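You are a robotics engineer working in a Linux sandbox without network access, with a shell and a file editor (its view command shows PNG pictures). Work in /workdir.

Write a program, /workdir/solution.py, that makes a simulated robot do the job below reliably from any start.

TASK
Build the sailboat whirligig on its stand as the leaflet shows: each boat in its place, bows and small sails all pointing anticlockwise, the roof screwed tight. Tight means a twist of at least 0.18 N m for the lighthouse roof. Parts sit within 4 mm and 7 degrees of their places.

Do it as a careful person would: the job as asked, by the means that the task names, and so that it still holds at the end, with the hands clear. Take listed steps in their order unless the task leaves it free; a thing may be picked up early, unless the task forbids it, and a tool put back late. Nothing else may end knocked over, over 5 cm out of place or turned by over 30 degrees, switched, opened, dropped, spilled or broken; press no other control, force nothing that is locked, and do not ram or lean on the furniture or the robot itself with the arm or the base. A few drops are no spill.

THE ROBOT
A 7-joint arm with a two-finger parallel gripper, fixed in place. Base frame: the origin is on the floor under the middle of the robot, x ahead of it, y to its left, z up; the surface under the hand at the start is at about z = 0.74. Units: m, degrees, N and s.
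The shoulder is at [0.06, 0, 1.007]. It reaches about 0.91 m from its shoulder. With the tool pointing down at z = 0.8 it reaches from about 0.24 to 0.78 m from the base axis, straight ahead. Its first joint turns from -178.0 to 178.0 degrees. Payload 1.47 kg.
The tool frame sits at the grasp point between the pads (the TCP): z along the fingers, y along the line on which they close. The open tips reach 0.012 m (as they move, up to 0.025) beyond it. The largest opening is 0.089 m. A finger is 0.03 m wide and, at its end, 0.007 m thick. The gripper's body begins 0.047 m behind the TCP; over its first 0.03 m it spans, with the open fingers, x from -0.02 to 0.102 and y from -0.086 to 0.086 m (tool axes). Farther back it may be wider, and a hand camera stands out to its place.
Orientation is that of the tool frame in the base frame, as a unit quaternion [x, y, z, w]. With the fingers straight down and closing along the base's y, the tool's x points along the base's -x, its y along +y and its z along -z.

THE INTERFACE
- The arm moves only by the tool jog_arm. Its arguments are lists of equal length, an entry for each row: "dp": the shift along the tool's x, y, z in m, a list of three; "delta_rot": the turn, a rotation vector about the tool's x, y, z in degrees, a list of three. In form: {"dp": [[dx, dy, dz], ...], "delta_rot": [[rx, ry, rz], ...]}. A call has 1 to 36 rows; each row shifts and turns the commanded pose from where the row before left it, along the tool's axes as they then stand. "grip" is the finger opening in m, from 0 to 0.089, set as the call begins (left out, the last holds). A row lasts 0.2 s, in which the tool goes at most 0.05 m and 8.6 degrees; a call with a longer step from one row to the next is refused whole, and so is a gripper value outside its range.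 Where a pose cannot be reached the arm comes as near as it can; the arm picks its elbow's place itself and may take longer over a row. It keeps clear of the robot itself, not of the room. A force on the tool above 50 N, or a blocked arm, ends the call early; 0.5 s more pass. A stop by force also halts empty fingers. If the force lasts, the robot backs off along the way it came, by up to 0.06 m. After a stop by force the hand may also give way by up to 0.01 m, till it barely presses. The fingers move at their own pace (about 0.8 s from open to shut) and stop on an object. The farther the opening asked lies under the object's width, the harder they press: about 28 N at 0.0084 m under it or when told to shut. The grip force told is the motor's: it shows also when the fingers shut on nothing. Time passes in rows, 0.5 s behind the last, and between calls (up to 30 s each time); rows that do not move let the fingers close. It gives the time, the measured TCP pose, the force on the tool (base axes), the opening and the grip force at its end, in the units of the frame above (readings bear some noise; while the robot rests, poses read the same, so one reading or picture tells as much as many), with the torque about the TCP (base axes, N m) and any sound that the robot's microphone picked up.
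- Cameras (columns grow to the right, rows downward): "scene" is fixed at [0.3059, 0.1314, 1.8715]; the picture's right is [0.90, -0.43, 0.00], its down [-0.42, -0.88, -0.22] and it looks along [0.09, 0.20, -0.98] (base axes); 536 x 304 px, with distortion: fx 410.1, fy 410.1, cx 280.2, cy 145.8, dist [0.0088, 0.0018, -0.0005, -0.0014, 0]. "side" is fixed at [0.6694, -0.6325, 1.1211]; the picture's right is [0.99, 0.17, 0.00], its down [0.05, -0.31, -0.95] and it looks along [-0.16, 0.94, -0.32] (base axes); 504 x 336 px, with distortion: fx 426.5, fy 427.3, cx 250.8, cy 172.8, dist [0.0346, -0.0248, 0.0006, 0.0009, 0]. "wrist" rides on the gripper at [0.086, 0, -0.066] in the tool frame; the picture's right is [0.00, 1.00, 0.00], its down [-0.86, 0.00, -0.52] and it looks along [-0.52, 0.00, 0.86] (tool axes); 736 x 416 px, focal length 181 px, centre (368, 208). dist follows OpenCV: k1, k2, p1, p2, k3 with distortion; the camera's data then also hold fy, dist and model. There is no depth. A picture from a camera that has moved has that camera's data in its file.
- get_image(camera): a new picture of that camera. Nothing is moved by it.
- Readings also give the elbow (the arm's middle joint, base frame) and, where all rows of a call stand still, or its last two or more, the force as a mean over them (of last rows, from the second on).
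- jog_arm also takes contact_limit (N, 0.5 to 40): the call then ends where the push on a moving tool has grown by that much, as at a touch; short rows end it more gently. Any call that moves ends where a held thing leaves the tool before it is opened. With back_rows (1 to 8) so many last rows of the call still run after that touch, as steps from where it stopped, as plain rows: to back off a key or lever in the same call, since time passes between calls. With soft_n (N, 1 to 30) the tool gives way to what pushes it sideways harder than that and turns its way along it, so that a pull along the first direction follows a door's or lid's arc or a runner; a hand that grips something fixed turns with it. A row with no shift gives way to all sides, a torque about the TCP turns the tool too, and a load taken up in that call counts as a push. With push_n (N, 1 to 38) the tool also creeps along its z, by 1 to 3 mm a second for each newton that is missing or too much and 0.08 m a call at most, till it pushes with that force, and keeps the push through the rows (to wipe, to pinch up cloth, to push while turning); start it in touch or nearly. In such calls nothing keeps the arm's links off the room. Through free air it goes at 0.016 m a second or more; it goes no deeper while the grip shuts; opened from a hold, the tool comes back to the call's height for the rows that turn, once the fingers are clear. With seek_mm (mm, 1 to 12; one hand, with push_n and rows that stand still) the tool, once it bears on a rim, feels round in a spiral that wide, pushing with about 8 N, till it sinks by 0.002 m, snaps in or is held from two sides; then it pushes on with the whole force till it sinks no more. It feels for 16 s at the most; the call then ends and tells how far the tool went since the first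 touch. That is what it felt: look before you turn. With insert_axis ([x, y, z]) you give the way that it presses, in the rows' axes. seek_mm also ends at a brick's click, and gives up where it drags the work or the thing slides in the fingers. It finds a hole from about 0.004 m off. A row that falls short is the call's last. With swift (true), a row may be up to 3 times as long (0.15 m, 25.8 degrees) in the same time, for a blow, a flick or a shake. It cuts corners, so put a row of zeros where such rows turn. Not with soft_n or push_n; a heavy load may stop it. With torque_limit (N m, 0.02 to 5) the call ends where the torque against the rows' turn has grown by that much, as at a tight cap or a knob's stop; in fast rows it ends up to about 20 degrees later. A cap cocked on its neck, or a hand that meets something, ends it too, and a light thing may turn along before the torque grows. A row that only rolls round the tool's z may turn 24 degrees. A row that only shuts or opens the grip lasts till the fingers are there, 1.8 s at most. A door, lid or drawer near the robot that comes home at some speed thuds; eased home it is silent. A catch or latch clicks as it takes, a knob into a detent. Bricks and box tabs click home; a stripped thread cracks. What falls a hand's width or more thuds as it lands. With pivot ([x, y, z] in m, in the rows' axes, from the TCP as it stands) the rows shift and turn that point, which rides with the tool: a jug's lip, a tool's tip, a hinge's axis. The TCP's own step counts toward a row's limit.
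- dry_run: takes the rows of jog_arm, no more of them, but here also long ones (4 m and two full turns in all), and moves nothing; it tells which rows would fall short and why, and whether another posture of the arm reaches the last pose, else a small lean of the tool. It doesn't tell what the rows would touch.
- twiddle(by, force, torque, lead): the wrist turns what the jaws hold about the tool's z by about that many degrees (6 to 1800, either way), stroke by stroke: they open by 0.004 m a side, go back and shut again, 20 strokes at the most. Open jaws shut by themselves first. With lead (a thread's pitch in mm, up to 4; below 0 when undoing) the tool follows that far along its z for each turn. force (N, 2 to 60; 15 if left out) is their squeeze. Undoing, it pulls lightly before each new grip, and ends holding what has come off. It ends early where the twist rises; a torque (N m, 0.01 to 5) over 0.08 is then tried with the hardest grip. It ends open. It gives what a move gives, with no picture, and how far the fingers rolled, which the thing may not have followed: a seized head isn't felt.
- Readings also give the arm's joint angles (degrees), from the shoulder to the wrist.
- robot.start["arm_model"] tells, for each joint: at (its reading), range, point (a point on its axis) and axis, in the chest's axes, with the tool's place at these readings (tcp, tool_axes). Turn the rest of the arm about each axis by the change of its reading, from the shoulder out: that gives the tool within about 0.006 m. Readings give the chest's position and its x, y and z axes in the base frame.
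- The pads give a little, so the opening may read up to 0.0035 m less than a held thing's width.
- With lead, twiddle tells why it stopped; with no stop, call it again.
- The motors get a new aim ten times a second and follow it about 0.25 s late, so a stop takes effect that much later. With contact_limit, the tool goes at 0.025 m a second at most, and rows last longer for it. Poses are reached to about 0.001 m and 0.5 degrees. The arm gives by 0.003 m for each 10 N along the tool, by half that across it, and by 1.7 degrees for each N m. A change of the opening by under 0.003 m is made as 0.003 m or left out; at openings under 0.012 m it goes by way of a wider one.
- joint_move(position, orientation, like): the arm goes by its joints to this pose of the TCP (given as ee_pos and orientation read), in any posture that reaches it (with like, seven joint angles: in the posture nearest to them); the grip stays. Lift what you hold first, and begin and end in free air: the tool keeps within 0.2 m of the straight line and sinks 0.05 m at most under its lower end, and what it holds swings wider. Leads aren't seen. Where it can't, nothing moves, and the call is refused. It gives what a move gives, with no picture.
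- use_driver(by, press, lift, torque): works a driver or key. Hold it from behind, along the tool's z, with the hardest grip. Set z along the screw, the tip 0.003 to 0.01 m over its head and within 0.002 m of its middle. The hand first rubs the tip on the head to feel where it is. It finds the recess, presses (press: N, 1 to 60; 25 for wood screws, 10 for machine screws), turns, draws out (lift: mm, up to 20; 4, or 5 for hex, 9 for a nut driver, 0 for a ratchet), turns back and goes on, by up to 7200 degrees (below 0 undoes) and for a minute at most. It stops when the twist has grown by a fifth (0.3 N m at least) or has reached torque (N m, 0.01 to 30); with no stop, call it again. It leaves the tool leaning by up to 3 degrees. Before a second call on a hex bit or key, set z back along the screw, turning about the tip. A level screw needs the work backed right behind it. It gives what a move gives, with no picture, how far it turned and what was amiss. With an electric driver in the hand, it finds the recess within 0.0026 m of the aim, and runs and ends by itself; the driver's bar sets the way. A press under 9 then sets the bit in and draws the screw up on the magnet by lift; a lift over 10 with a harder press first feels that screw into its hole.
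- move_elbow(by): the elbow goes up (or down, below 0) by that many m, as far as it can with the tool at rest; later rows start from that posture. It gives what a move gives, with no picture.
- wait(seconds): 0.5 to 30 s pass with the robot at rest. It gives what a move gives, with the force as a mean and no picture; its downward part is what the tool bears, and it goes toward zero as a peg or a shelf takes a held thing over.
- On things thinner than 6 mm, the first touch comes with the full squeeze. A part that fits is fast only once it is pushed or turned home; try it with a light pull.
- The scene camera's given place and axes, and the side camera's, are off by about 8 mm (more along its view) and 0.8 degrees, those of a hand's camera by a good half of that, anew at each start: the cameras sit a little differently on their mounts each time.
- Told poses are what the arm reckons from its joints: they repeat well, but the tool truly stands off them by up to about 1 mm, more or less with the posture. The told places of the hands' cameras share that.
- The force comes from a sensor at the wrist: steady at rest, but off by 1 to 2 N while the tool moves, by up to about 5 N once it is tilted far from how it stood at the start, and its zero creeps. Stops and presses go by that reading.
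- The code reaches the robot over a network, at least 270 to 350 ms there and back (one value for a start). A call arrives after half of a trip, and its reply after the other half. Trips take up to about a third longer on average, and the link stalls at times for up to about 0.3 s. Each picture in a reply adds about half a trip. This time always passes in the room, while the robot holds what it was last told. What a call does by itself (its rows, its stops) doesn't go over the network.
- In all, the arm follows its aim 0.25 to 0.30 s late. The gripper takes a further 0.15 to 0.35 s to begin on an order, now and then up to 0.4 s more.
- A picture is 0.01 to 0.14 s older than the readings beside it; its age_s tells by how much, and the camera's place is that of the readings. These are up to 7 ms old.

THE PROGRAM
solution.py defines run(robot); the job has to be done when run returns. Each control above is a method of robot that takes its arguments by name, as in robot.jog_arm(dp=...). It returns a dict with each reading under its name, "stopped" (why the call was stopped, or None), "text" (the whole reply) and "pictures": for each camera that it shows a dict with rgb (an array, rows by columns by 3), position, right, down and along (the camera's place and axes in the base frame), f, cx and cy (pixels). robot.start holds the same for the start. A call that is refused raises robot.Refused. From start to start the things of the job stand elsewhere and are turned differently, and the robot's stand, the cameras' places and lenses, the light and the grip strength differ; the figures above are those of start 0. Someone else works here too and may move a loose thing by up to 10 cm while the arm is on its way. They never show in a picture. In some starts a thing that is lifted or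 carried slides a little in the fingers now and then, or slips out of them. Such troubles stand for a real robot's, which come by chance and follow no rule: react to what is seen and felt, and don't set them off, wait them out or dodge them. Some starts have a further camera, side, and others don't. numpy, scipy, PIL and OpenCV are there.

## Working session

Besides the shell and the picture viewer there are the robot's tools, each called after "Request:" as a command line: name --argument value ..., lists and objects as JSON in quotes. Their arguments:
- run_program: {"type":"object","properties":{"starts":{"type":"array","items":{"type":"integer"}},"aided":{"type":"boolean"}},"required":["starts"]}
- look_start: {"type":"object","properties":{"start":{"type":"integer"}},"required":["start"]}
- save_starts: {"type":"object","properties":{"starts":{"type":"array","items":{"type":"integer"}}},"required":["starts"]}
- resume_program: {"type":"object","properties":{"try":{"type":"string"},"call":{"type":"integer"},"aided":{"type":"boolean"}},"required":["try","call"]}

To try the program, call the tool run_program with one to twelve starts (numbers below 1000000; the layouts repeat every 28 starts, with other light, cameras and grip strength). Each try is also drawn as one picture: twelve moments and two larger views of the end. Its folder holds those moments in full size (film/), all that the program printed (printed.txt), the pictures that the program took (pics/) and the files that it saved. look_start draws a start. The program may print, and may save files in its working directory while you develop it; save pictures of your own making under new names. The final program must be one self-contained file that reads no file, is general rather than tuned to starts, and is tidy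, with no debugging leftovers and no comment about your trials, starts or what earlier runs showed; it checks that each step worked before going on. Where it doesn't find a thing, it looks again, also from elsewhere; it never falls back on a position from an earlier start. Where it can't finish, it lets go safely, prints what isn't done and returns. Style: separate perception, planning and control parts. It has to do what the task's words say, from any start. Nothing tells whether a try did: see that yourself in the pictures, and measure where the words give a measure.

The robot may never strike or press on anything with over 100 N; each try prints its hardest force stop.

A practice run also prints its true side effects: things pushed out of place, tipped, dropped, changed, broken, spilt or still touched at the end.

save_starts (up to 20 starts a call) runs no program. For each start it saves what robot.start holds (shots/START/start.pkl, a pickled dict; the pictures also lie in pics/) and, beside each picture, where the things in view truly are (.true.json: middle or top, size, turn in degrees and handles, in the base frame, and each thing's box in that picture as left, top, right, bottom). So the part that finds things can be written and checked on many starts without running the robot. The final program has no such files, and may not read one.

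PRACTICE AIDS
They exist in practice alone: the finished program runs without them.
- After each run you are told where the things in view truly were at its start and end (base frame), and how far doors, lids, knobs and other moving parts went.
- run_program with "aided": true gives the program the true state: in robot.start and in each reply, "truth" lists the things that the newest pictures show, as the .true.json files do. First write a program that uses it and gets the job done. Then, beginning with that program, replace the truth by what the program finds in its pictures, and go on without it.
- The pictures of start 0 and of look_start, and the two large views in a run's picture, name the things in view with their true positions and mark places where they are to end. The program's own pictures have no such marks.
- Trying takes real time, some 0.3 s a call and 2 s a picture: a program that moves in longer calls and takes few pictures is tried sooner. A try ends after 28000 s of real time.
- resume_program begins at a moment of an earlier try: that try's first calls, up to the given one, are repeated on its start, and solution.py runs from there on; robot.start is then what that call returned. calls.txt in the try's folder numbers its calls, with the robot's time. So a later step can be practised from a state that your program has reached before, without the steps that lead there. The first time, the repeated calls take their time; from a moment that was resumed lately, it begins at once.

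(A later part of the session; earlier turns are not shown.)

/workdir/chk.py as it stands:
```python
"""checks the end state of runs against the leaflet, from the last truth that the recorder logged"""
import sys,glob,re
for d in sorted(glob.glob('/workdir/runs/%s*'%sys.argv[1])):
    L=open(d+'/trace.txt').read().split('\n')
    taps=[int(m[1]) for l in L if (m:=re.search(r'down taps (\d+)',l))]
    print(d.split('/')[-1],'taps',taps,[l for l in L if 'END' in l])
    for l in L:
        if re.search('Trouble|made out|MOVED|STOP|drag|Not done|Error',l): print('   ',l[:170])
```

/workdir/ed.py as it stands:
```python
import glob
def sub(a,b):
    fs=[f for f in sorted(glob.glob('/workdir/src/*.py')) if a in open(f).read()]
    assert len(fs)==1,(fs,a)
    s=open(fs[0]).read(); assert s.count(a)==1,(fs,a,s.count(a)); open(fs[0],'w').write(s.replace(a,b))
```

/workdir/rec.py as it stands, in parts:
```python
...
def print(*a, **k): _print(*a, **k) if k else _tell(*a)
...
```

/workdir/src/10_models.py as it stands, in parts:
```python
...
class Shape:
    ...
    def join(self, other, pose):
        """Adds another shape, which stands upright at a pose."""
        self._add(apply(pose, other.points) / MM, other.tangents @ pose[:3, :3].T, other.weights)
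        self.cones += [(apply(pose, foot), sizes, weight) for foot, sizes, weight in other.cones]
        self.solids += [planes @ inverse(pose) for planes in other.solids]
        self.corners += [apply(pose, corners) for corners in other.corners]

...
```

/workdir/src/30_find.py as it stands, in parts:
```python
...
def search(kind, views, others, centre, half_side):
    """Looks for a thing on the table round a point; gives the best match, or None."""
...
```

Request:
run_program --starts '[73,74,75,76,77,78,79,80,81,82,83]' --aided true

```text
start 73: the program ran to its end; ended at 1928 s after 687 calls; force stops 0; side effects: none; picture: runs/038_start73/film.png
truly, at the start (base frame, m): whirligig stand middle [0.504, 0.057, 0.834], turned -90.0 degrees; brass bearing disc middle [0.553, -0.131, 0.744], turned -79.0 degrees; teal cross arm middle [0.547, 0.269, 0.756], turned -3.0 degrees; white cross arm middle [0.503, 0.342, 0.756], turned 4.0 degrees; red boat hull middle [0.377, 0.116, 0.752], turned 68.0 degrees; wooden sail middle [0.448, 0.448, 0.81], turned -83.0 degrees; blue boat hull middle [0.399, -0.374, 0.752], turned 66.0 degrees; wooden sail middle [0.517, 0.457, 0.81], turned -83.0 degrees; orange boat hull middle [0.613, 0.1, 0.752], turned 97.0 degrees; wooden sail middle [0.587, 0.466, 0.81], turned -83.0 degrees; green boat hull middle [0.509, -0.24, 0.752], turned 28.0 degrees; wooden sail middle [0.656, 0.475, 0.81], turned -83.0 degrees; white tower piece middle [0.693, -0.17, 0.762], turned -13.0 degrees; black tower piece middle [0.497, -0.387, 0.757], turned 111.0 degrees; gallery disc middle [0.666, -0.071, 0.744], turned 54.0 degrees; lantern bead middle [0.393, 0.006, 0.751], turned 91.0 degrees
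truly, at the end (base frame, m): whirligig stand middle [0.504, 0.056, 0.834], turned -90.0 degrees; brass bearing disc middle [0.503, 0.056, 0.784], turned -53.0 degrees; teal cross arm middle [0.504, 0.056, 0.804], turned -14.0 degrees; white cross arm middle [0.504, 0.056, 0.804], turned 76.0 degrees; red boat hull middle [0.626, 0.038, 0.813], turned 76.0 degrees; wooden sail middle [0.381, 0.072, 0.875], turned -104.0 degrees; blue boat hull middle [0.524, 0.177, 0.813], turned 165.0 degrees; wooden sail middle [0.626, 0.04, 0.875], turned 76.0 degrees; orange boat hull middle [0.382, 0.074, 0.813], turned -105.0 degrees; wooden sail middle [0.488, -0.067, 0.875], turned -15.0 degrees; green boat hull middle [0.485, -0.066, 0.813], turned -15.0 degrees; wooden sail middle [0.521, 0.177, 0.875], turned 165.0 degrees; white tower piece middle [0.503, 0.057, 0.828], turned 4.0 degrees; black tower piece middle [0.503, 0.056, 0.868], turned 150.0 degrees; gallery disc middle [0.503, 0.057, 0.89], turned 56.0 degrees; lantern bead middle [0.503, 0.056, 0.906], turned 167.0 degrees
  44 STOP jog_arm stopped in row 4: the held thing left the tool; the commanded pose is now the measured one
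  44 Trouble: stopped in row 4: the held thing left the tool; the commanded pose is now the measured one.
 137 STOP jog_arm stopped in row 5: the held thing left the tool; the commanded pose is now the measured one
 137 Trouble: stopped in row 5: the held thing left the tool; the commanded pose is now the measured one.
 314 STOP jog_arm stopped in row 5: the held thing left the tool; the commanded pose is now the measured one
 314 Trouble: stopped in row 5: the held thing left the tool; the commanded pose is now the measured one.
 460  held True [1.3 0.4 3.2] [-0.  0. -0.] free [-0.8  0.   1.2] [ 0.2 -1.3  0. ] 0.78 [  3  28  -5  95   2  57 -78]
 526 STOP jog_arm stopped in row 4: the held thing left the tool; the commanded pose is now the measured one
 526 Trouble: stopped in row 4: the held thing left the tool; the commanded pose is now the measured one.
 639  gauge 27.8

start 74: the program ran to its end; ended at 1492 s after 528 calls; force stops 0; side effects: none; picture: runs/038_start74/film.png
truly, at the start (base frame, m): whirligig stand middle [0.513, 0.431, 0.834], turned 138.0 degrees; brass bearing disc middle [0.66, 0.217, 0.744], turned 60.0 degrees; teal cross arm middle [0.258, 0.448, 0.756], turned 16.0 degrees; white cross arm middle [0.35, 0.631, 0.756], turned -45.0 degrees; red boat hull middle [0.623, -0.049, 0.752], turned -57.0 degrees; wooden sail middle [0.01, 0.543, 0.81], turned -70.0 degrees; blue boat hull middle [0.756, 0.073, 0.752], turned 26.0 degrees; wooden sail middle [0.076, 0.567, 0.81], turned -70.0 degrees; orange boat hull middle [0.378, 0.318, 0.752], turned -93.0 degrees; wooden sail middle [0.142, 0.591, 0.81], turned -70.0 degrees; green boat hull middle [0.565, 0.122, 0.752], turned 51.0 degrees; wooden sail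 middle [0.208, 0.615, 0.81], turned -70.0 degrees; white tower piece middle [0.729, 0.311, 0.762], turned -120.0 degrees; black tower piece middle [0.595, 0.266, 0.757], turned 35.0 degrees; gallery disc middle [0.478, 0.239, 0.744], turned 117.0 degrees; lantern bead middle [0.795, 0.205, 0.751], turned 168.0 degrees
truly, at the end (base frame, m): whirligig stand middle [0.513, 0.431, 0.834], turned 138.0 degrees; brass bearing disc middle [0.513, 0.431, 0.784], turned -58.0 degrees; teal cross arm middle [0.513, 0.431, 0.804], turned 73.0 degrees; white cross arm middle [0.513, 0.431, 0.804], turned 162.0 degrees; red boat hull middle [0.537, 0.551, 0.813], turned 163.0 degrees; wooden sail middle [0.491, 0.311, 0.875], turned -17.0 degrees; blue boat hull middle [0.394, 0.458, 0.813], turned -108.0 degrees; wooden sail middle [0.534, 0.552, 0.875], turned 162.0 degrees; orange boat hull middle [0.489, 0.312, 0.813], turned -17.0 degrees; wooden sail middle [0.393, 0.456, 0.875], turned -108.0 degrees; green boat hull middle [0.632, 0.405, 0.813], turned 72.0 degrees; wooden sail middle [0.633, 0.407, 0.875], turned 72.0 degrees; white tower piece middle [0.513, 0.431, 0.828], turned -101.0 degrees; black tower piece middle [0.513, 0.431, 0.868], turned 48.0 degrees; gallery disc middle [0.513, 0.431, 0.89], turned 99.0 degrees; lantern bead middle [0.513, 0.432, 0.906], turned -164.0 degrees
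  46 STOP jog_arm stopped in row 14: the held thing left the tool; the commanded pose is now the measured one
  46 Trouble: stopped in row 14: the held thing left the tool; the commanded pose is now the measured one.
  54 MOVED red boat hull [ 0.623 -0.049  0.752] [ 0.621 -0.053  0.752] -57.0 -50.0 0
  54 MOVED green boat hull [0.565 0.122 0.752] [0.572 0.036 0.752] 51.0 -50.0 0
 144 STOP jog_arm stopped in row 6: the held thing left the tool; the commanded pose is now the measured one
 144 Trouble: stopped in row 6: the held thing left the tool; the commanded pose is now the measured one.
 196  held True [-0.3 -0.1  2.9] [ 0. -0.  0.] free [ 0.1 -0.2 -0.2] [ 0.6 -0.4  0. ] 0.86 [50 21 -6 88  2 71 61]
 459  gauge 23.9

start 75: the program ran to its end; ended at 1158 s after 447 calls; force stops 0; side effects: none; picture: runs/038_start75/film.png
truly, at the start (base frame, m): whirligig stand middle [0.428, 0.07, 0.834], turned 84.0 degrees; brass bearing disc middle [0.688, -0.022, 0.744], turned -154.0 degrees; teal cross arm middle [0.445, 0.223, 0.756], turned -2.0 degrees; white cross arm middle [0.487, 0.288, 0.756], turned -175.0 degrees; red boat hull middle [0.608, -0.174, 0.752], turned 179.0 degrees; wooden sail middle [0.458, 0.442, 0.81], turned -99.0 degrees; blue boat hull middle [0.342, -0.465, 0.752], turned 30.0 degrees; wooden sail middle [0.527, 0.432, 0.81], turned -99.0 degrees; orange boat hull middle [0.374, -0.114, 0.752], turned -22.0 degrees; wooden sail middle [0.596, 0.421, 0.81], turned -99.0 degrees; green boat hull middle [0.509, -0.232, 0.752], turned -1.0 degrees; wooden sail middle [0.665, 0.411, 0.81], turned -99.0 degrees; white tower piece middle [0.457, -0.397, 0.762], turned 114.0 degrees; black tower piece middle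 [0.587, -0.394, 0.757], turned 104.0 degrees; gallery disc middle [0.562, 0.0, 0.744], turned 109.0 degrees; lantern bead middle [0.512, -0.287, 0.751], turned -107.0 degrees
truly, at the end (base frame, m): whirligig stand middle [0.428, 0.07, 0.834], turned 84.0 degrees; brass bearing disc middle [0.427, 0.07, 0.784], turned -136.0 degrees; teal cross arm middle [0.427, 0.07, 0.804], turned 46.0 degrees; white cross arm middle [0.427, 0.07, 0.804], turned 136.0 degrees; red boat hull middle [0.504, 0.166, 0.813], turned 137.0 degrees; wooden sail middle [0.502, 0.168, 0.875], turned 137.0 degrees; blue boat hull middle [0.33, 0.145, 0.813], turned -134.0 degrees; wooden sail middle [0.329, 0.143, 0.875], turned -134.0 degrees; orange boat hull middle [0.352, -0.026, 0.813], turned -43.0 degrees; wooden sail middle [0.354, -0.028, 0.875], turned -43.0 degrees; green boat hull middle [0.523, -0.006, 0.813], turned 47.0 degrees; wooden sail middle [0.526, -0.004, 0.875], turned 47.0 degrees; white tower piece middle [0.428, 0.07, 0.828], turned 177.0 degrees; black tower piece middle [0.427, 0.07, 0.868], turned 151.0 degrees; gallery disc middle [0.427, 0.07, 0.89], turned 111.0 degrees; lantern bead middle [0.428, 0.07, 0.906], turned -40.0 degrees
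 423  gauge 2.2

start 76: the program ran to its end; ended at 1509 s after 489 calls; force stops 0; side effects: none; picture: runs/038_start76/film.png
truly, at the start (base frame, m): whirligig stand middle [0.524, 0.341, 0.834], turned -48.0 degrees; brass bearing disc middle [0.741, -0.148, 0.744], turned 144.0 degrees; teal cross arm middle [0.29, 0.243, 0.756], turned -57.0 degrees; white cross arm middle [0.365, 0.479, 0.756], turned -116.0 degrees; red boat hull middle [0.584, 0.096, 0.752], turned -135.0 degrees; wooden sail middle [0.168, 0.507, 0.81], turned -39.0 degrees; blue boat hull middle [0.634, -0.032, 0.752], turned 29.0 degrees; wooden sail middle [0.213, 0.561, 0.81], turned -39.0 degrees; orange boat hull middle [0.703, 0.208, 0.752], turned -115.0 degrees; wooden sail middle [0.257, 0.615, 0.81], turned -39.0 degrees; green boat hull middle [0.731, 0.03, 0.752], turned 116.0 degrees; wooden sail middle [0.302, 0.669, 0.81], turned -39.0 degrees; white tower piece middle [0.771, 0.134, 0.762], turned 115.0 degrees; black tower piece middle [0.517, 0.13, 0.757], turned 78.0 degrees; gallery disc middle [0.844, -0.061, 0.744], turned -175.0 degrees; lantern bead middle [0.85, 0.183, 0.751], turned -70.0 degrees
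truly, at the end (base frame, m): whirligig stand middle [0.504, 0.396, 0.834], turned -49.0 degrees; brass bearing disc middle [0.504, 0.396, 0.784], turned -155.0 degrees; teal cross arm middle [0.504, 0.397, 0.804], turned -97.0 degrees; white cross arm middle [0.504, 0.397, 0.804], turned 172.0 degrees; red boat hull middle [0.578, 0.255, 0.752], turned 177.0 degrees; wooden sail middle [0.168, 0.507, 0.81], turned -39.0 degrees; blue boat hull middle [0.634, -0.032, 0.752], turned 29.0 degrees; wooden sail middle [0.213, 0.561, 0.81], turned -39.0 degrees; orange boat hull middle [0.703, 0.208, 0.752], turned -115.0 degrees; wooden sail middle [0.257, 0.615, 0.81], turned -39.0 degrees; green boat hull middle [0.731, 0.03, 0.752], turned 116.0 degrees; wooden sail middle [0.302, 0.669, 0.81], turned -39.0 degrees; white tower piece middle [0.505, 0.396, 0.828], turned 139.0 degrees; black tower piece middle [0.504, 0.396, 0.868], turned 100.0 degrees; gallery disc middle [0.504, 0.396, 0.89], turned -137.0 degrees; lantern bead middle [0.504, 0.396, 0.906], turned -18.0 degrees
  30 MOVED whirligig stand [0.524 0.341 0.834] [0.504 0.396 0.834] -48.0 -49.0 0
  37 Trouble: the stand isn't where it was.
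 294 STOP jog_arm stopped in row 5: the held thing left the tool; the commanded pose is now the measured one
 294 Trouble: stopped in row 5: the held thing left the tool; the commanded pose is now the measured one.
 342 STOP jog_arm stopped in row 9: the held thing left the tool; the commanded pose is now the measured one
 342 Trouble: stopped in row 9: the held thing left the tool; the commanded pose is now the measured one.
 390 STOP jog_arm stopped in row 8: the held thing left the tool; the commanded pose is now the measured one
 390 Trouble: stopped in row 8: the held thing left the tool; the commanded pose is now the measured one.
 438 STOP jog_arm stopped in row 15: the held thing left the tool; the commanded pose is now the measured one
 438 Trouble: stopped in row 15: the held thing left the tool; the commanded pose is now the measured one.
 484 STOP jog_arm stopped in row 6: the held thing left the tool; the commanded pose is now the measured one
 484 Trouble: stopped in row 6: the held thing left the tool; the commanded pose is now the measured one.
 489 Not done: red hull on the teal arm.
 489 Not done: blue hull on the white arm.
 489 Not done: orange hull on the teal arm.
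 489 Not done: green hull on the white arm.
 489 Not done: sail on the red hull.
 489 Not done: sail on the blue hull.
 489 Not done: sail on the orange hull.
 489 Not done: sail on the green hull.

start 77: the program ran to its end; ended at 1237 s after 477 calls; force stops 0; side effects: none; picture: runs/038_start77/film.png
truly, at the start (base frame, m): whirligig stand middle [0.38, 0.442, 0.834], turned 125.0 degrees; brass bearing disc middle [0.82, 0.322, 0.744], turned -152.0 degrees; teal cross arm middle [0.241, 0.763, 0.756], turned 132.0 degrees; white cross arm middle [0.283, 0.312, 0.756], turned -31.0 degrees; red boat hull middle [0.407, 0.087, 0.752], turned -152.0 degrees; wooden sail middle [0.065, 0.491, 0.81], turned -63.0 degrees; blue boat hull middle [0.512, -0.011, 0.752], turned -11.0 degrees; wooden sail middle [0.127, 0.522, 0.81], turned -63.0 degrees; orange boat hull middle [0.475, 0.312, 0.752], turned 23.0 degrees; wooden sail middle [0.19, 0.554, 0.81], turned -63.0 degrees; green boat hull middle [0.577, 0.119, 0.752], turned 169.0 degrees; wooden sail middle [0.252, 0.586, 0.81], turned -63.0 degrees; white tower piece middle [0.71, 0.153, 0.762], turned 29.0 degrees; black tower piece middle [0.61, 0.41, 0.757], turned -82.0 degrees; gallery disc middle [0.686, 0.344, 0.744], turned 175.0 degrees; lantern bead middle [0.547, 0.236, 0.751], turned -99.0 degrees
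truly, at the end (base frame, m): whirligig stand middle [0.38, 0.442, 0.834], turned 125.0 degrees; brass bearing disc middle [0.38, 0.442, 0.784], turned -78.0 degrees; teal cross arm middle [0.38, 0.443, 0.804], turned 89.0 degrees; white cross arm middle [0.38, 0.443, 0.804], turned -1.0 degrees; red boat hull middle [0.371, 0.565, 0.813], turned 178.0 degrees; wooden sail middle [0.257, 0.432, 0.875], turned -92.0 degrees; blue boat hull middle [0.257, 0.434, 0.813], turned -92.0 degrees; wooden sail middle [0.392, 0.321, 0.875], turned -1.0 degrees; orange boat hull middle [0.389, 0.32, 0.813], turned -1.0 degrees; wooden sail middle [0.369, 0.565, 0.875], turned 178.0 degrees; green boat hull middle [0.501, 0.452, 0.813], turned 89.0 degrees; wooden sail middle [0.502, 0.455, 0.875], turned 89.0 degrees; white tower piece middle [0.38, 0.442, 0.828], turned 66.0 degrees; black tower piece middle [0.38, 0.442, 0.868], turned -54.0 degrees; gallery disc middle [0.38, 0.442, 0.89], turned -157.0 degrees; lantern bead middle [0.38, 0.443, 0.906], turned -70.0 degrees
 137  held True [-0.1  0.1  2.8] [-0.  0. -0.] free [ 0.4  0.1 -0.4] [-0.4 -0.3 -0. ] 0.91 [ 48   6   7 108  -1  67  56]
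 391  gauge 4.2

start 78: the program ran to its end; ended at 2118 s after 800 calls; force stops 0; side effects: none; picture: runs/038_start78/film.png
truly, at the start (base frame, m): whirligig stand middle [0.354, 0.432, 0.834], turned 23.0 degrees; brass bearing disc middle [0.51, 0.295, 0.744], turned 173.0 degrees; teal cross arm middle [0.062, 0.424, 0.756], turned 137.0 degrees; white cross arm middle [0.207, 0.541, 0.756], turned 57.0 degrees; red boat hull middle [0.473, 0.088, 0.752], turned -48.0 degrees; wooden sail middle [0.038, 0.621, 0.81], turned -63.0 degrees; blue boat hull middle [0.573, -0.029, 0.752], turned -27.0 degrees; wooden sail middle [0.1, 0.653, 0.81], turned -63.0 degrees; orange boat hull middle [0.579, 0.136, 0.752], turned -74.0 degrees; wooden sail middle [0.163, 0.685, 0.81], turned -63.0 degrees; green boat hull middle [0.717, 0.032, 0.752], turned 131.0 degrees; wooden sail middle [0.225, 0.716, 0.81], turned -63.0 degrees; white tower piece middle [0.636, 0.333, 0.762], turned 25.0 degrees; black tower piece middle [0.85, 0.273, 0.757], turned 144.0 degrees; gallery disc middle [0.421, 0.238, 0.744], turned -26.0 degrees; lantern bead middle [0.54, 0.464, 0.751], turned 140.0 degrees
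truly, at the end (base frame, m): whirligig stand middle [0.354, 0.432, 0.834], turned 23.0 degrees; brass bearing disc middle [0.354, 0.432, 0.784], turned -154.0 degrees; teal cross arm middle [0.354, 0.431, 0.804], turned 51.0 degrees; white cross arm middle [0.354, 0.432, 0.804], turned 141.0 degrees; red boat hull middle [0.421, 0.534, 0.813], turned 141.0 degrees; wooden sail middle [0.249, 0.497, 0.875], turned -129.0 degrees; blue boat hull middle [0.251, 0.499, 0.813], turned -129.0 degrees; wooden sail middle [0.418, 0.535, 0.875], turned 141.0 degrees; orange boat hull middle [0.285, 0.329, 0.813], turned -39.0 degrees; wooden sail middle [0.287, 0.328, 0.875], turned -39.0 degrees; green boat hull middle [0.455, 0.364, 0.813], turned 51.0 degrees; wooden sail middle [0.457, 0.366, 0.875], turned 51.0 degrees; white tower piece middle [0.354, 0.431, 0.828], turned 37.0 degrees; black tower piece middle [0.353, 0.432, 0.868], turned -149.0 degrees; gallery disc middle [0.354, 0.432, 0.89], turned -6.0 degrees; lantern bead middle [0.354, 0.432, 0.906], turned 146.0 degrees
  63  held True [-0.4  0.2  3.3] [-0.  0.  0.] free [-0.2 -0.   0.4] [0.1 1.1 0. ] 0.85 [ 35   3  17 111  -2  66   3]
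  79 STOP jog_arm stopped in row 5: the held thing left the tool; the commanded pose is now the measured one
  79 Trouble: stopped in row 5: the held thing left the tool; the commanded pose is now the measured one.
 129 STOP jog_arm stopped in row 7: the held thing left the tool; the commanded pose is now the measured one
 129 Trouble: stopped in row 7: the held thing left the tool; the commanded pose is now the measured one.
 199 STOP jog_arm stopped in row 5: the held thing left the tool; the commanded pose is now the measured one
 199 Trouble: stopped in row 5: the held thing left the tool; the commanded pose is now the measured one.
 595 STOP jog_arm stopped in row 14: the held thing left the tool; the commanded pose is now the measured one
 595 Trouble: stopped in row 14: the held thing left the tool; the commanded pose is now the measured one.
 759  held True [-3.5 -1.7  1.4] [ 1.  -0.7 -0. ] free [-0.1 -0.   0. ] [ 0.  -0.2 -0. ] 0.86 [ 98  22  13 104 -60  65 -65]

start 79: the program ran to its end; ended at 2498 s after 862 calls; force stops 0; side effects: none; picture: runs/038_start79/film.png
truly, at the start (base frame, m): whirligig stand middle [0.511, 0.471, 0.834], turned -149.0 degrees; brass bearing disc middle [0.303, 0.532, 0.744], turned -81.0 degrees; teal cross arm middle [0.229, 0.404, 0.756], turned 111.0 degrees; white cross arm middle [0.107, 0.62, 0.756], turned -130.0 degrees; red boat hull middle [0.371, 0.17, 0.752], turned -85.0 degrees; wooden sail middle [-0.052, 0.596, 0.81], turned -40.0 degrees; blue boat hull middle [0.491, 0.093, 0.752], turned 32.0 degrees; wooden sail middle [-0.006, 0.649, 0.81], turned -40.0 degrees; orange boat hull middle [0.633, 0.137, 0.752], turned 140.0 degrees; wooden sail middle [0.039, 0.702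, 0.81], turned -40.0 degrees; green boat hull middle [0.565, 0.279, 0.752], turned -147.0 degrees; wooden sail middle [0.085, 0.756, 0.81], turned -40.0 degrees; white tower piece middle [0.659, 0.365, 0.762], turned 39.0 degrees; black tower piece middle [0.483, 0.208, 0.757], turned -82.0 degrees; gallery disc middle [0.582, 0.036, 0.744], turned -173.0 degrees; lantern bead middle [0.507, -0.035, 0.751], turned -56.0 degrees
truly, at the end (base frame, m): whirligig stand middle [0.511, 0.471, 0.834], turned -149.0 degrees; brass bearing disc middle [0.511, 0.471, 0.784], turned -104.0 degrees; teal cross arm middle [0.512, 0.471, 0.804], turned 84.0 degrees; white cross arm middle [0.512, 0.471, 0.804], turned 176.0 degrees; red boat hull middle [0.513, 0.593, 0.813], turned 175.0 degrees; wooden sail middle [0.635, 0.476, 0.875], turned 88.0 degrees; blue boat hull middle [0.389, 0.468, 0.813], turned -94.0 degrees; wooden sail middle [0.389, 0.465, 0.875], turned -93.0 degrees; orange boat hull middle [0.511, 0.348, 0.813], turned -5.0 degrees; wooden sail middle [0.513, 0.348, 0.875], turned -4.0 degrees; green boat hull middle [0.635, 0.474, 0.813], turned 86.0 degrees; wooden sail middle [0.511, 0.594, 0.875], turned 175.0 degrees; white tower piece middle [0.511, 0.471, 0.828], turned 56.0 degrees; black tower piece middle [0.512, 0.472, 0.868], turned -70.0 degrees; gallery disc middle [0.511, 0.471, 0.89], turned -131.0 degrees; lantern bead middle [0.511, 0.471, 0.906], turned -15.0 degrees
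  44 Trouble: the hand touched something on its way to the brass disc.
  53 MOVED brass bearing disc [0.303 0.532 0.744] [0.375 0.526 0.744] -81.0 -79.0 0
 114 STOP jog_arm stopped in row 22: the held thing left the tool; the commanded pose is now the measured one
 114 Trouble: stopped in row 22: the held thing left the tool; the commanded pose is now the measured one.
 185  held True [-0.9 -0.3  6.1] [-0.2  2.9 -0. ] free [ 0.1  0.  -0.1] [-0.1 -0.1 -0. ] 0.93 [ 60  23 -14  89  -3  63  52]
 314  held True [-0.2 -0.2  3.6] [0.3 5.1 0. ] free [-0.6 -0.2  0.3] [ 0.3 -0.5  0. ] 0.92 [ 48  46  17  74 -46  57  88]
 383 STOP jog_arm stopped in row 5: the held thing left the tool; the commanded pose is now the measured one
 383 Trouble: stopped in row 5: the held thing left the tool; the commanded pose is now the measured one.
 438  held True [-0.2 -0.3  3.5] [-0. -0. -0.] free [-1.6  0.   2. ] [0.6 0.2 0. ] 0.87 [ 29  57   4  52  15  60 -62]
 446 STOP jog_arm stopped in row 32: the arm was blocked (arm near the robot's body); the commanded pose is now the measured one
 446 Trouble: stopped in row 32: the arm was blocked (arm near the robot's body); the commanded pose is now the measured one.
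 512 STOP jog_arm stopped in row 7: the held thing left the tool; the commanded pose is now the measured one
 512 Trouble: stopped in row 7: the held thing left the tool; the commanded pose is now the measured one.

start 80: the program ran to its end; ended at 1206 s after 452 calls; force stops 0; side effects: none; picture: runs/038_start80/film.png
truly, at the start (base frame, m): whirligig stand middle [0.386, -0.047, 0.834], turned -24.0 degrees; brass bearing disc middle [0.522, -0.344, 0.744], turned 49.0 degrees; teal cross arm middle [0.698, 0.008, 0.756], turned 83.0 degrees; white cross arm middle [0.485, 0.144, 0.756], turned -163.0 degrees; red boat hull middle [0.331, -0.222, 0.752], turned -41.0 degrees; wooden sail middle [0.344, 0.28, 0.81], turned -91.0 degrees; blue boat hull middle [0.397, -0.485, 0.752], turned 72.0 degrees; wooden sail middle [0.414, 0.279, 0.81], turned -91.0 degrees; orange boat hull middle [0.431, -0.311, 0.752], turned -95.0 degrees; wooden sail middle [0.484, 0.277, 0.81], turned -91.0 degrees; green boat hull middle [0.712, -0.376, 0.752], turned 73.0 degrees; wooden sail middle [0.554, 0.276, 0.81], turned -91.0 degrees; white tower piece middle [0.557, -0.177, 0.762], turned 135.0 degrees; black tower piece middle [0.692, -0.206, 0.757], turned 126.0 degrees; gallery disc middle [0.305, -0.49, 0.744], turned 32.0 degrees; lantern bead middle [0.687, -0.479, 0.751], turned -45.0 degrees
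truly, at the end (base frame, m): whirligig stand middle [0.385, -0.047, 0.834], turned -25.0 degrees; brass bearing disc middle [0.385, -0.047, 0.784], turned 61.0 degrees; teal cross arm middle [0.385, -0.047, 0.804], turned 22.0 degrees; white cross arm middle [0.385, -0.047, 0.804], turned 111.0 degrees; red boat hull middle [0.494, 0.008, 0.813], turned 112.0 degrees; wooden sail middle [0.328, 0.061, 0.875], turned -160.0 degrees; blue boat hull middle [0.33, 0.062, 0.813], turned -159.0 degrees; wooden sail middle [0.493, 0.01, 0.875], turned 112.0 degrees; orange boat hull middle [0.276, -0.103, 0.813], turned -69.0 degrees; wooden sail middle [0.276, -0.105, 0.875], turned -69.0 degrees; green boat hull middle [0.44, -0.156, 0.813], turned 21.0 degrees; wooden sail middle [0.442, -0.155, 0.875], turned 21.0 degrees; white tower piece middle [0.386, -0.047, 0.828], turned 134.0 degrees; black tower piece middle [0.386, -0.047, 0.868], turned 133.0 degrees; gallery disc middle [0.385, -0.047, 0.89], turned 84.0 degrees; lantern bead middle [0.385, -0.048, 0.906], turned -22.0 degrees

start 81: the program ran to its end; ended at 1136 s after 396 calls; force stops 0; side effects: none; picture: runs/038_start81/film.png
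truly, at the start (base frame, m): whirligig stand middle [0.527, 0.106, 0.834], turned -128.0 degrees; brass bearing disc middle [0.491, -0.253, 0.744], turned 126.0 degrees; teal cross arm middle [0.528, 0.31, 0.756], turned 10.0 degrees; white cross arm middle [0.512, 0.405, 0.756], turned 1.0 degrees; red boat hull middle [0.377, 0.068, 0.752], turned -73.0 degrees; wooden sail middle [0.436, 0.56, 0.81], turned -111.0 degrees; blue boat hull middle [0.556, -0.384, 0.752], turned -156.0 degrees; wooden sail middle [0.501, 0.535, 0.81], turned -111.0 degrees; orange boat hull middle [0.363, -0.071, 0.752], turned 82.0 degrees; wooden sail middle [0.567, 0.51, 0.81], turned -111.0 degrees; green boat hull middle [0.314, -0.271, 0.752], turned -94.0 degrees; wooden sail middle [0.632, 0.486, 0.81], turned -111.0 degrees; white tower piece middle [0.395, -0.266, 0.762], turned -77.0 degrees; black tower piece middle [0.457, -0.031, 0.757], turned 73.0 degrees; gallery disc middle [0.565, -0.037, 0.744], turned 169.0 degrees; lantern bead middle [0.74, -0.213, 0.751], turned 72.0 degrees
truly, at the end (base frame, m): whirligig stand middle [0.527, 0.106, 0.834], turned -128.0 degrees; brass bearing disc middle [0.527, 0.106, 0.784], turned 170.0 degrees; teal cross arm middle [0.528, 0.106, 0.804], turned 55.0 degrees; white cross arm middle [0.528, 0.106, 0.804], turned -35.0 degrees; red boat hull middle [0.588, 0.213, 0.813], turned 145.0 degrees; wooden sail middle [0.586, 0.214, 0.875], turned 144.0 degrees; blue boat hull middle [0.42, 0.166, 0.813], turned -125.0 degrees; wooden sail middle [0.419, 0.164, 0.875], turned -125.0 degrees; orange boat hull middle [0.467, -0.001, 0.813], turned -35.0 degrees; wooden sail middle [0.469, -0.002, 0.875], turned -35.0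 degrees; green boat hull middle [0.635, 0.046, 0.813], turned 55.0 degrees; wooden sail middle [0.636, 0.048, 0.875], turned 55.0 degrees; white tower piece middle [0.527, 0.106, 0.828], turned -29.0 degrees; black tower piece middle [0.527, 0.106, 0.868], turned 84.0 degrees; gallery disc middle [0.527, 0.106, 0.89], turned 164.0 degrees; lantern bead middle [0.527, 0.106, 0.906], turned 96.0 degrees

start 82: the program ran to its end; ended at 1250 s after 456 calls; force stops 0; side effects: none; picture: runs/038_start82/film.png
truly, at the start (base frame, m): whirligig stand middle [0.665, 0.142, 0.834], turned 10.0 degrees; brass bearing disc middle [0.613, -0.028, 0.744], turned 159.0 degrees; teal cross arm middle [0.481, 0.275, 0.756], turned 1.0 degrees; white cross arm middle [0.585, 0.333, 0.756], turned 2.0 degrees; red boat hull middle [0.42, -0.284, 0.752], turned -119.0 degrees; wooden sail middle [0.412, 0.454, 0.81], turned -81.0 degrees; blue boat hull middle [0.545, -0.137, 0.752], turned -153.0 degrees; wooden sail middle [0.481, 0.466, 0.81], turned -81.0 degrees; orange boat hull middle [0.395, -0.143, 0.752], turned 72.0 degrees; wooden sail middle [0.55, 0.477, 0.81], turned -81.0 degrees; green boat hull middle [0.689, -0.292, 0.752], turned 11.0 degrees; wooden sail middle [0.619, 0.489, 0.81], turned -81.0 degrees; white tower piece middle [0.513, 0.084, 0.762], turned 105.0 degrees; black tower piece middle [0.739, -0.2, 0.757], turned 33.0 degrees; gallery disc middle [0.406, 0.103, 0.744], turned 52.0 degrees; lantern bead middle [0.56, -0.43, 0.751], turned 174.0 degrees
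truly, at the end (base frame, m): whirligig stand middle [0.665, 0.142, 0.834], turned 10.0 degrees; brass bearing disc middle [0.665, 0.142, 0.784], turned 174.0 degrees; teal cross arm middle [0.666, 0.143, 0.804], turned 33.0 degrees; white cross arm middle [0.666, 0.142, 0.804], turned -57.0 degrees; red boat hull middle [0.761, 0.219, 0.813], turned 123.0 degrees; wooden sail middle [0.76, 0.221, 0.875], turned 124.0 degrees; blue boat hull middle [0.588, 0.238, 0.813], turned -147.0 degrees; wooden sail middle [0.746, 0.048, 0.875], turned 33.0 degrees; orange boat hull middle [0.569, 0.066, 0.813], turned -57.0 degrees; wooden sail middle [0.57, 0.064, 0.875], turned -57.0 degrees; green boat hull middle [0.743, 0.047, 0.813], turned 33.0 degrees; wooden sail middle [0.586, 0.236, 0.875], turned -147.0 degrees; white tower piece middle [0.665, 0.141, 0.828], turned 108.0 degrees; black tower piece middle [0.665, 0.142, 0.868], turned 67.0 degrees; gallery disc middle [0.665, 0.142, 0.89], turned 54.0 degrees; lantern bead middle [0.665, 0.142, 0.906], turned -123.0 degrees
 169  held True [-2.1  0.3  1.3] [0.1 1.8 0. ] free [-0.2 -0.   0.2] [ 0.  -0.3 -0. ] 0.90 [ 16  25  -8  83   4  72 -11]
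 263  held True [-0.5  0.1  6.1] [-0. -0.  0.] free [-1.5  0.   0.4] [0.2 1.1 0. ] 0.71 [ 17  22  11 104  -5  54  -2]
 388  gauge 6.4

start 83: the program ran to its end; ended at 1985 s after 806 calls; force stops 0; side effects: none; picture: runs/038_start83/film.png
truly, at the start (base frame, m): whirligig stand middle [0.363, 0.38, 0.834], turned -43.0 degrees; brass bearing disc middle [0.515, 0.312, 0.744], turned -89.0 degrees; teal cross arm middle [0.194, 0.56, 0.756], turned 50.0 degrees; white cross arm middle [0.311, 0.528, 0.756], turned 29.0 degrees; red boat hull middle [0.281, 0.253, 0.752], turned 176.0 degrees; wooden sail middle [0.033, 0.568, 0.81], turned -34.0 degrees; blue boat hull middle [0.564, 0.063, 0.752], turned -123.0 degrees; wooden sail middle [0.073, 0.626, 0.81], turned -34.0 degrees; orange boat hull middle [0.502, 0.198, 0.752], turned 145.0 degrees; wooden sail middle [0.112, 0.684, 0.81], turned -34.0 degrees; green boat hull middle [0.385, 0.153, 0.752], turned 180.0 degrees; wooden sail middle [0.152, 0.741, 0.81], turned -34.0 degrees; white tower piece middle [0.513, 0.446, 0.762], turned 34.0 degrees; black tower piece middle [0.781, 0.347, 0.757], turned 21.0 degrees; gallery disc middle [0.769, 0.227, 0.744], turned -173.0 degrees; lantern bead middle [0.685, 0.18, 0.751], turned 14.0 degrees
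truly, at the end (base frame, m): whirligig stand middle [0.413, 0.447, 0.834], turned -47.0 degrees; brass bearing disc middle [0.413, 0.447, 0.784], turned -79.0 degrees; teal cross arm middle [0.413, 0.447, 0.804], turned 82.0 degrees; white cross arm middle [0.413, 0.447, 0.804], turned -8.0 degrees; red boat hull middle [0.418, 0.569, 0.813], turned 172.0 degrees; wooden sail middle [0.415, 0.569, 0.875], turned 172.0 degrees; blue boat hull middle [0.29, 0.452, 0.813], turned -98.0 degrees; wooden sail middle [0.537, 0.445, 0.875], turned 83.0 degrees; orange boat hull middle [0.407, 0.325, 0.813], turned -7.0 degrees; wooden sail middle [0.41, 0.325, 0.875], turned -7.0 degrees; green boat hull middle [0.536, 0.442, 0.813], turned 82.0 degrees; wooden sail middle [0.29, 0.45, 0.875], turned -97.0 degrees; white tower piece middle [0.414, 0.447, 0.828], turned 38.0 degrees; black tower piece middle [0.413, 0.447, 0.868], turned 62.0 degrees; gallery disc middle [0.413, 0.447, 0.89], turned -136.0 degrees; lantern bead middle [0.413, 0.447, 0.906], turned 51.0 degrees
  28 MOVED whirligig stand [0.363 0.38  0.834] [0.414 0.447 0.834] -43.0 -47.0 0
  34 Trouble: the stand isn't where it was.
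 433  held True [-0.6  0.   5. ] [0. 0. 0.] free [-0.3 -0.1 -0.4] [ 0.3  1.4 -0. ] 0.83 [ 42  51   0  57   0  73 139]
 454  gauge 2.8
 515 Trouble: the sail didn't go onto the blue hull.
 524  gauge 7.2
 734  gauge 4.3
```

```bash
cd /workdir; export OMP_NUM_THREADS=1 OPENBLAS_NUM_THREADS=1; awk '$1>=280' runs/038_start76/trace.txt | grep -v -e 'mounted sail' -e 'Trouble' -e 'Not done' -e move_elbow -e 'joint_move' -e '\. wait' -e ' STOP' | sed 's/the held thing left the tool; the commanded pose is now the measured one/LEFT/' | cut -c1-200 | head -50; python3 chk.py 038 | grep taps | cut -c1-170
```

```text
 280  883.3   . twiddle the twist at the wrist rose to the torque asked for [32 26 12 87 -6 68 25] 0.0589 [0.5035, 0.3955, 0.9446]
 285  890.4  sight stand True [ 0.5 -0.5  0. ] [0.  0.  0.3] 0.84 0.60
 285  890.4  mounted roof -5.5 yaw 82.7
 288  899.0  sight red hull True [ 0.6 -0.3 -0. ] [ 0.  0. -0.] 0.82 0.95
 291  905.0  sight red hull True [0.1 0.1 0. ] [0.  0.  0.2] 0.77 0.94
 293  908.0  seize red hull True off [-0.3 -0.5  0.7] [ 0.   0.  -0.2] bias [ 0.7  0.1 -0. ] [-0.3  0.9  0. ] w 0.0361 tilt 0 [  6  30   5 111  -4  40 -31]
 294  910.3   . jog_arm stopped in row 5: LEFT [  6  23   6 110  -3  47 -32] 0.0236 [0.5929, 0.1029, 0.8325]
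 332 1018.2 made out red hull lead [0.59  0.09  0.752] 0.82 ('', array([0.59 , 0.09 , 0.752]), 0) true ([0.589, 0.09, 0.752], 0)
 335 1043.8  sight red hull True [ 0.  0. -0.] [ 0.   0.  -0.1] 0.79 0.94
 338 1049.6  sight red hull True [-0.1  0.1  0. ] [0.  0.  0.2] 0.75 0.93
 340 1052.6  seize red hull True off [ 0.4 -0.6 -0.4] [-0.  -0.1 -0.2] bias [-1.6 -0.3  1.4] [-0.3 -0.6 -0. ] w 0.0361 tilt 0 [ -3  31  15 110 -12  40 -36]
 342 1058.8   . jog_arm stopped in row 9: LEFT [ -4  14  18  91  -5  76 -39] 0.0236 [0.5973, 0.1047, 1.0224]
 342 1058.8   ! ['heard: thud']
 380 1164.6 made out red hull lead [0.589 0.088 0.752] 0.83 ('', array([0.589, 0.088, 0.752]), 0) true ([0.589, 0.089, 0.752], 0)
 383 1188.1  sight red hull True [-0.3 -0.6  0. ] [ 0.   0.  -0.1] 0.78 0.94
 386 1193.8  sight red hull True [-0.1  0.6  0. ] [ 0.   0.  -0.1] 0.76 0.93
 388 1196.8  seize red hull True off [ 0.1 -0.9 -0.1] [0.3 0.1 0.2] bias [-0.1  0.1  0.2] [-0.6  0.2  0. ] w 0.0361 tilt 0 [ -3  31  14 111 -12  40 -39]
 390 1202.3   . jog_arm stopped in row 8: LEFT [ -5  13  18  92  -4  75 -44] 0.0239 [0.5948, 0.0976, 1.0235]
 390 1202.3   ! ['heard: thud']
 428 1308.3 made out red hull lead [0.591 0.088 0.752] 0.81 ('', array([0.591, 0.088, 0.752]), 0) true ([0.59, 0.088, 0.752], 0)
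 431 1332.4  sight red hull True [-0.4 -0.2  0. ] [ 0.   0.  -0.1] 0.77 0.96
 434 1338.2  sight red hull True [0.3 0.3 0. ] [ 0.   0.  -0.1] 0.75 0.94
 436 1341.1  seize red hull True off [ 0.3 -0.3 -0.1] [0.  0.  0.1] bias [-0.8 -0.2  1.1] [-0.4 -0.1 -0. ] w 0.0361 tilt 0 [ -3  31  15 110 -12  40 -38]
 438 1348.4   . jog_arm stopped in row 15: LEFT [19 28 19 72 -9 82 15] 0.0236 [0.5694, 0.3237, 1.0225]
 438 1348.4   ! ['heard: thud']
 475 1454.9 made out red hull lead [0.58  0.254 0.752] 0.84 ('', array([0.579, 0.254, 0.752]), 0) true ([0.579, 0.254, 0.752], 0)
 478 1485.9  sight red hull True [-0.1  0.1  0. ] [ 0.   0.  -0.2] 0.77 0.95
 481 1491.8  sight red hull True [ 0.8 -0.5  0. ] [0.  0.  0.2] 0.72 0.92
 483 1494.7  seize red hull True off [1.1 0.3 0.2] [-0.1  0.1  0. ] bias [ 0.1 -0.  -0.1] [0.7 0.8 0. ] w 0.0361 tilt 0 [24 37  1 99 -1 44 29]
 484 1497.5   . jog_arm stopped in row 6: LEFT [24 31  1 98 -1 51 29] 0.0243 [0.5897, 0.2534, 0.8309]
 489 1508.4 END cpu 267 real 1284
038_start73 taps [1, 1, 3, 30, 1, 1, 1, 4, 1, 4, 5, 1, 2, 2, 1, 1, 2] [' 687 1927.7 END cpu 325 real 1614']
038_start74 taps [1, 1, 1, 2, 1, 1, 10, 1, 4, 1, 1, 2, 2, 1, 2, 1] [' 528 1491.8 END cpu 213 real 1308']
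038_start75 taps [1, 1, 1, 1, 2, 30, 3, 2, 1, 1, 1, 1, 1, 1, 1, 3] [' 447 1157.9 END cpu 102 real 1071']
038_start76 taps [1, 3, 1, 5, 4, 2, 1, 1] [' 489 1508.4 END cpu 267 real 1284']
038_start77 taps [1, 1, 1, 1, 1, 1, 1, 1, 8, 1, 1, 10, 1, 10, 2, 3] [' 477 1236.9 END cpu 113 real 1130']
038_start78 taps [1, 1, 1, 7, 1, 1, 1, 2, 30, 1, 34, 2, 1, 2, 2, 1, 1] [' 798 2117.9 END cpu 270 real 1723']
038_start79 taps [1, 1, 2, 1, 1, 1, 1, 1, 5, 4, 1, 1, 2, 52, 11, 1, 1] [' 862 2498.1 END cpu 409 real 2098']
038_start80 taps [8, 1, 1, 1, 1, 1, 19, 1, 2, 1, 1, 4, 1, 1, 1, 2] [' 452 1206.1 END cpu 120 real 1106']
038_start81 taps [1, 4, 1, 5, 2, 1, 1, 2, 1, 1, 2, 1, 1, 1, 2, 2] [' 396 1135.6 END cpu 155 real 1091']
038_start82 taps [8, 1, 1, 1, 5, 3, 1, 1, 1, 1, 4, 1, 1, 2, 1, 22] [' 456 1249.8 END cpu 179 real 1230']
038_start83 taps [1, 1, 1, 12, 1, 1, 6, 1, 30, 1, 1, 1, 30, 30, 1, 4, 1, 27] [' 806 1984.4 END cpu 197 real 1814']
```

```bash
cd /workdir; cat > sl.py <<'E'
import glob,re,collections
K=collections.defaultdict(lambda:[0,0])
for d in sorted(glob.glob('runs/0[23]*')):
    if d[5:8] in ('025','026','027','028','030','031','032','035','036','037'): continue
    try: L=open(d+'/trace.txt').read().split('\n')
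    except: continue
    seq=[]
    for l in L:
        if m:=re.search(r' seize (.*?) (True|False)',l): seq.append([m[1],'.'])
        elif ' STOP' in l and 'left the tool' in l and seq: seq[-1][1]='X'
    s=''.join(o for n,o in seq)
    if 'X' in s:
        print(d[5:],s,[n for n,o in seq if o=='X'])
        for n,o in seq: k=K[n.split()[-1] if 'hull' in n or 'arm' in n else n]; k[0]+=1; k[1]+=o=='X'
print(dict(K))
E
python3 sl.py | cut -c1-200
```

```text
020_start6 .............X ['sail']
022_start10 X.......... ['brass disc']
022_start17 ......X ['black tower piece']
022_start24 ...X....X.. ['white tower piece', 'lantern bead']
022_start6 ......X....X....... ['lantern bead', 'orange hull']
024_start16 .X...........X.....X...... ['brass disc', 'red hull', 'green hull']
024_start23 X..X................... ['brass disc', 'green hull']
024_start25 X........X................. ['brass disc', 'black tower piece']
029_start56 ..X..X................ ['teal arm', 'white arm']
029_start58 ...X..........X....... ['teal arm', 'blue hull']
029_start61 .X..........XX....... ['red hull', 'blue hull', 'blue hull']
033_start62 .......X................. ['black tower piece']
034_start71 X...........X....... ['brass disc', 'blue hull']
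034_start72 .........X........ ['red hull']
038_start73 X...X...X.......X..... ['brass disc', 'teal arm', 'black tower piece', 'green hull']
038_start74 X...X............... ['brass disc', 'white arm']
038_start76 ..........XXXXX ['red hull', 'red hull', 'red hull', 'red hull', 'red hull']
038_start78 ..XX.X...........X...... ['white arm', 'white arm', 'white tower piece', 'sail']
038_start79 .X..........X..X....... ['green hull', 'green hull', 'sail']
{'brass disc': [30, 7], 'arm': [70, 7], 'white tower piece': [20, 2], 'black tower piece': [29, 4], 'gallery disc': [19, 0], 'lantern bead': [22, 2], 'roof': [20, 0], 'hull': [92, 18], 'sail': [68, 3]
```

```bash
cd /workdir; export OMP_NUM_THREADS=1 OPENBLAS_NUM_THREADS=1; python3 - <<'E'
from ed import sub
sub('''    TRIES = 4
''','''    TRIES = 4
    PATIENCE = 12   # how often a step is begun before it is given up
''')
sub('''        while max(failures.values(), default=0) <= self.TRIES:''','''        while max(failures.values(), default=0) < self.PATIENCE:''')
E
awk '$1>=434 && $1<=456' runs/038_start79/trace.txt | sed 's/; the commanded pose is now the measured one//' | cut -c1-200 | head -24; echo; awk '$1>=448 && $1<=600' runs/038_start83/trace.txt | cut -c1-250 | head -34; grep -A2 'taps 52' runs/038_start79/trace.txt | cut -c1-400
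```

```text
 434 1324.2  seize green hull True off [0.5 0.2 0.3] [-0.  -0.   0.1] bias [ 0.  -0.4 -0.1] [ 0.3 -0.2  0. ] w 0.036 tilt 20 [ 90  52 -23  76   3  68 128]
 438 1340.1    true held green boat hull [-0.   0.   5.5] 0
 438 1340.1  sight stand True [-2.9 -3.1 -0. ] [ 0.   0.  -0.5] 0.77 0.59
 438 1340.1  closely white arm [ 1.4 -0.5  0. ] [0.  0.  0.4] 0.76
 438 1340.1  held True [-0.2 -0.3  3.5] [-0. -0. -0.] free [-1.6  0.   2. ] [0.6 0.2 0. ] 0.87 [ 29  57   4  52  15  60 -62]
 440 1349.4  down taps 1 [2.] F [0.2, -0.7, 0.0]
 440 1349.4  let go [-0.1 -0.3  2. ] [ 0.  -0.1 -0. ] F [0.2, -0.7, 0.0]
 444 1354.8  sight stand True [-0.3 -0.  -0. ] [ 0.   0.  -0.2] 0.80 0.56
 444 1354.8  mounted green hull -0.9 yaw 86.1
 446 1371.4 STOP jog_arm stopped in row 32: the arm was blocked (arm near the robot's body)
 446 1371.4   . jog_arm stopped in row 32: the arm was blocked (arm near the robot's body) [104  53  -2  43 -12 105 135] 0.0227 [-0.0178, 0.5947, 0.9357]
 446 1371.4 Trouble: stopped in row 32: the arm was blocked (arm near the robot's body).
 447 1373.2   . wait None [104  53  -3  43 -13 105 134] 0.0227 [-0.0093, 0.5962, 0.9359]
 451 1385.9   . joint_move None [ 87 -10   3 101   0  89   0] 0.0227 [0.0603, 0.4198, 1.1305]

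 449 1185.8  seize sail True off [-1.1 -0.8 -1. ] [ 0.3 -0.4 -0.1] bias [-0.  -0.1  1. ] [-0.2  0.5 -0. ] w 0.0047 tilt 28 [ 60  61  30  55   1  58 -72]
 452 1193.3    true held wooden sail [ 1.1 -0.2 -0.1] 0
 452 1193.3  sight stand True [-1.4  0.7  0. ] [0. 0. 0.] 0.76 0.66
 452 1193.3  closely blue hull [-0.7 -0.4  0. ] [-0.  -0.   0.2] 0.91
 454 1202.2  gauge 2.8
 455 1203.8  held True [ 0.1 -0.   0. ] [0. 0. 0.] free [ 0.  -0.1  1.7] [0.3 0.8 0. ] 0.85 [ 32 -12  26 135  31  32 -46]
 515 1298.4  down taps 30 [17.  17.8 17.5 17.5 17.8 17.  17.1 17.6 18.6 17.5 17.4 17.5 17.  16.9 17.3 17.5 18.9 17.5 16.8 17.2 16.8 17.6 19.8 20.3 19.9 16.7 16.5 16.9 16.9 16.8] F [1.3, 0.7, 0.7]
 515 1298.4 Trouble: the sail didn't go onto the blue hull.
 516 1300.2   . wait None [ 35  -7  26 139  33  24 -49] 0.0047 [0.2873, 0.4378, 0.935]
 520 1309.2   . joint_move None [ 68 -10   1 101   0  89   0] 0.0047 [0.2031, 0.3944, 1.1302]
 522 1315.6    true held wooden sail [-5.   0.2  4.5] 6
 522 1315.6  sight rack True [ 0.4  1.3 -0. ] [0.  0.  0.1] 0.95 0.98
 522 1315.6  closely rack [-0.2  0.2  0. ] [ 0.   0.  -0.1] 0.97
 524 1324.3  gauge 7.2
 525 1325.8  held True [-0.1 -0.1  0. ] [0. 0. 0.] free [1.5 0.2 0.9] [-0.1  1.2 -0. ] 0.70 [ 70  61  11  38  19  72 -76]
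 527 1327.8    true held wooden sail [-2.1  0.8 -0.4] 6
 527 1327.8  sight rack True [ 0.4 -0.2  0. ] [ 0.  0. -0.] 0.92 0.98
 527 1327.8  closely rack [-0.4  0.2  0. ] [0. 0. 0.] 0.98
 529 1336.5  gauge -0.1
 530 1338.2  held True [0.1 0.  0. ] [0. 0. 0.] free [0.3 0.2 0.9] [-0.1  0.2 -0. ] 0.69 [ 70  62  11  36  17  74 -74]
 590 1434.1  down taps 30 [12.5 12.2 12.3 12.2 12.5 12.3 12.3 14.2 12.3 12.3 12.3 12.6 13.1 12.2 12.3 12.3 13.4 12.5 12.3 12.2 12.3 12.1 12.2 14.1 13.5 12.9 12.6 14.1 14.  12.4] F [1.6, 0.1, 0.6]
 591 1436.0   . wait None [ 68  58  15  51  16  63 -78] 0.0047 [0.1613, 0.7367, 0.8726]
 595 1445.5   . joint_move None [ 87 -10   3 101   0  89   0] 0.0047 [0.0601, 0.4201, 1.1299]
 598 1456.2  let go [ 0.7  0.4 -0.1] [ 0.2  0.3 -0. ] F [1.0, 0.7, 1.1]
 600 1460.3 set down
 675 1934.1  down taps 52 [17.1 16.9 17.1 17.  18.4 17.7 17.3 18.9 17.6 18.2 17.4 17.2 17.1 16.9 17.3 17.  19.  17.1 17.2 19.2 19.  15.3  8.8  7.3  7.1  6.9  7.4  7.   7.1  7.1  7.3  7.1  7.3  7.1  7.5  7.3  7.2  7.3  7.1
  7.   7.1  7.3  7.5  7.4  7.5  7.1  8.1  7.3  6.9  6.7  6.8  6.9] F [1.2, -1.4, 0.7]
 675 1934.1  let go [-3.7  0.5  6.9] [-0.2  0.1  0.3] F [1.2, -1.4, 0.7]
```

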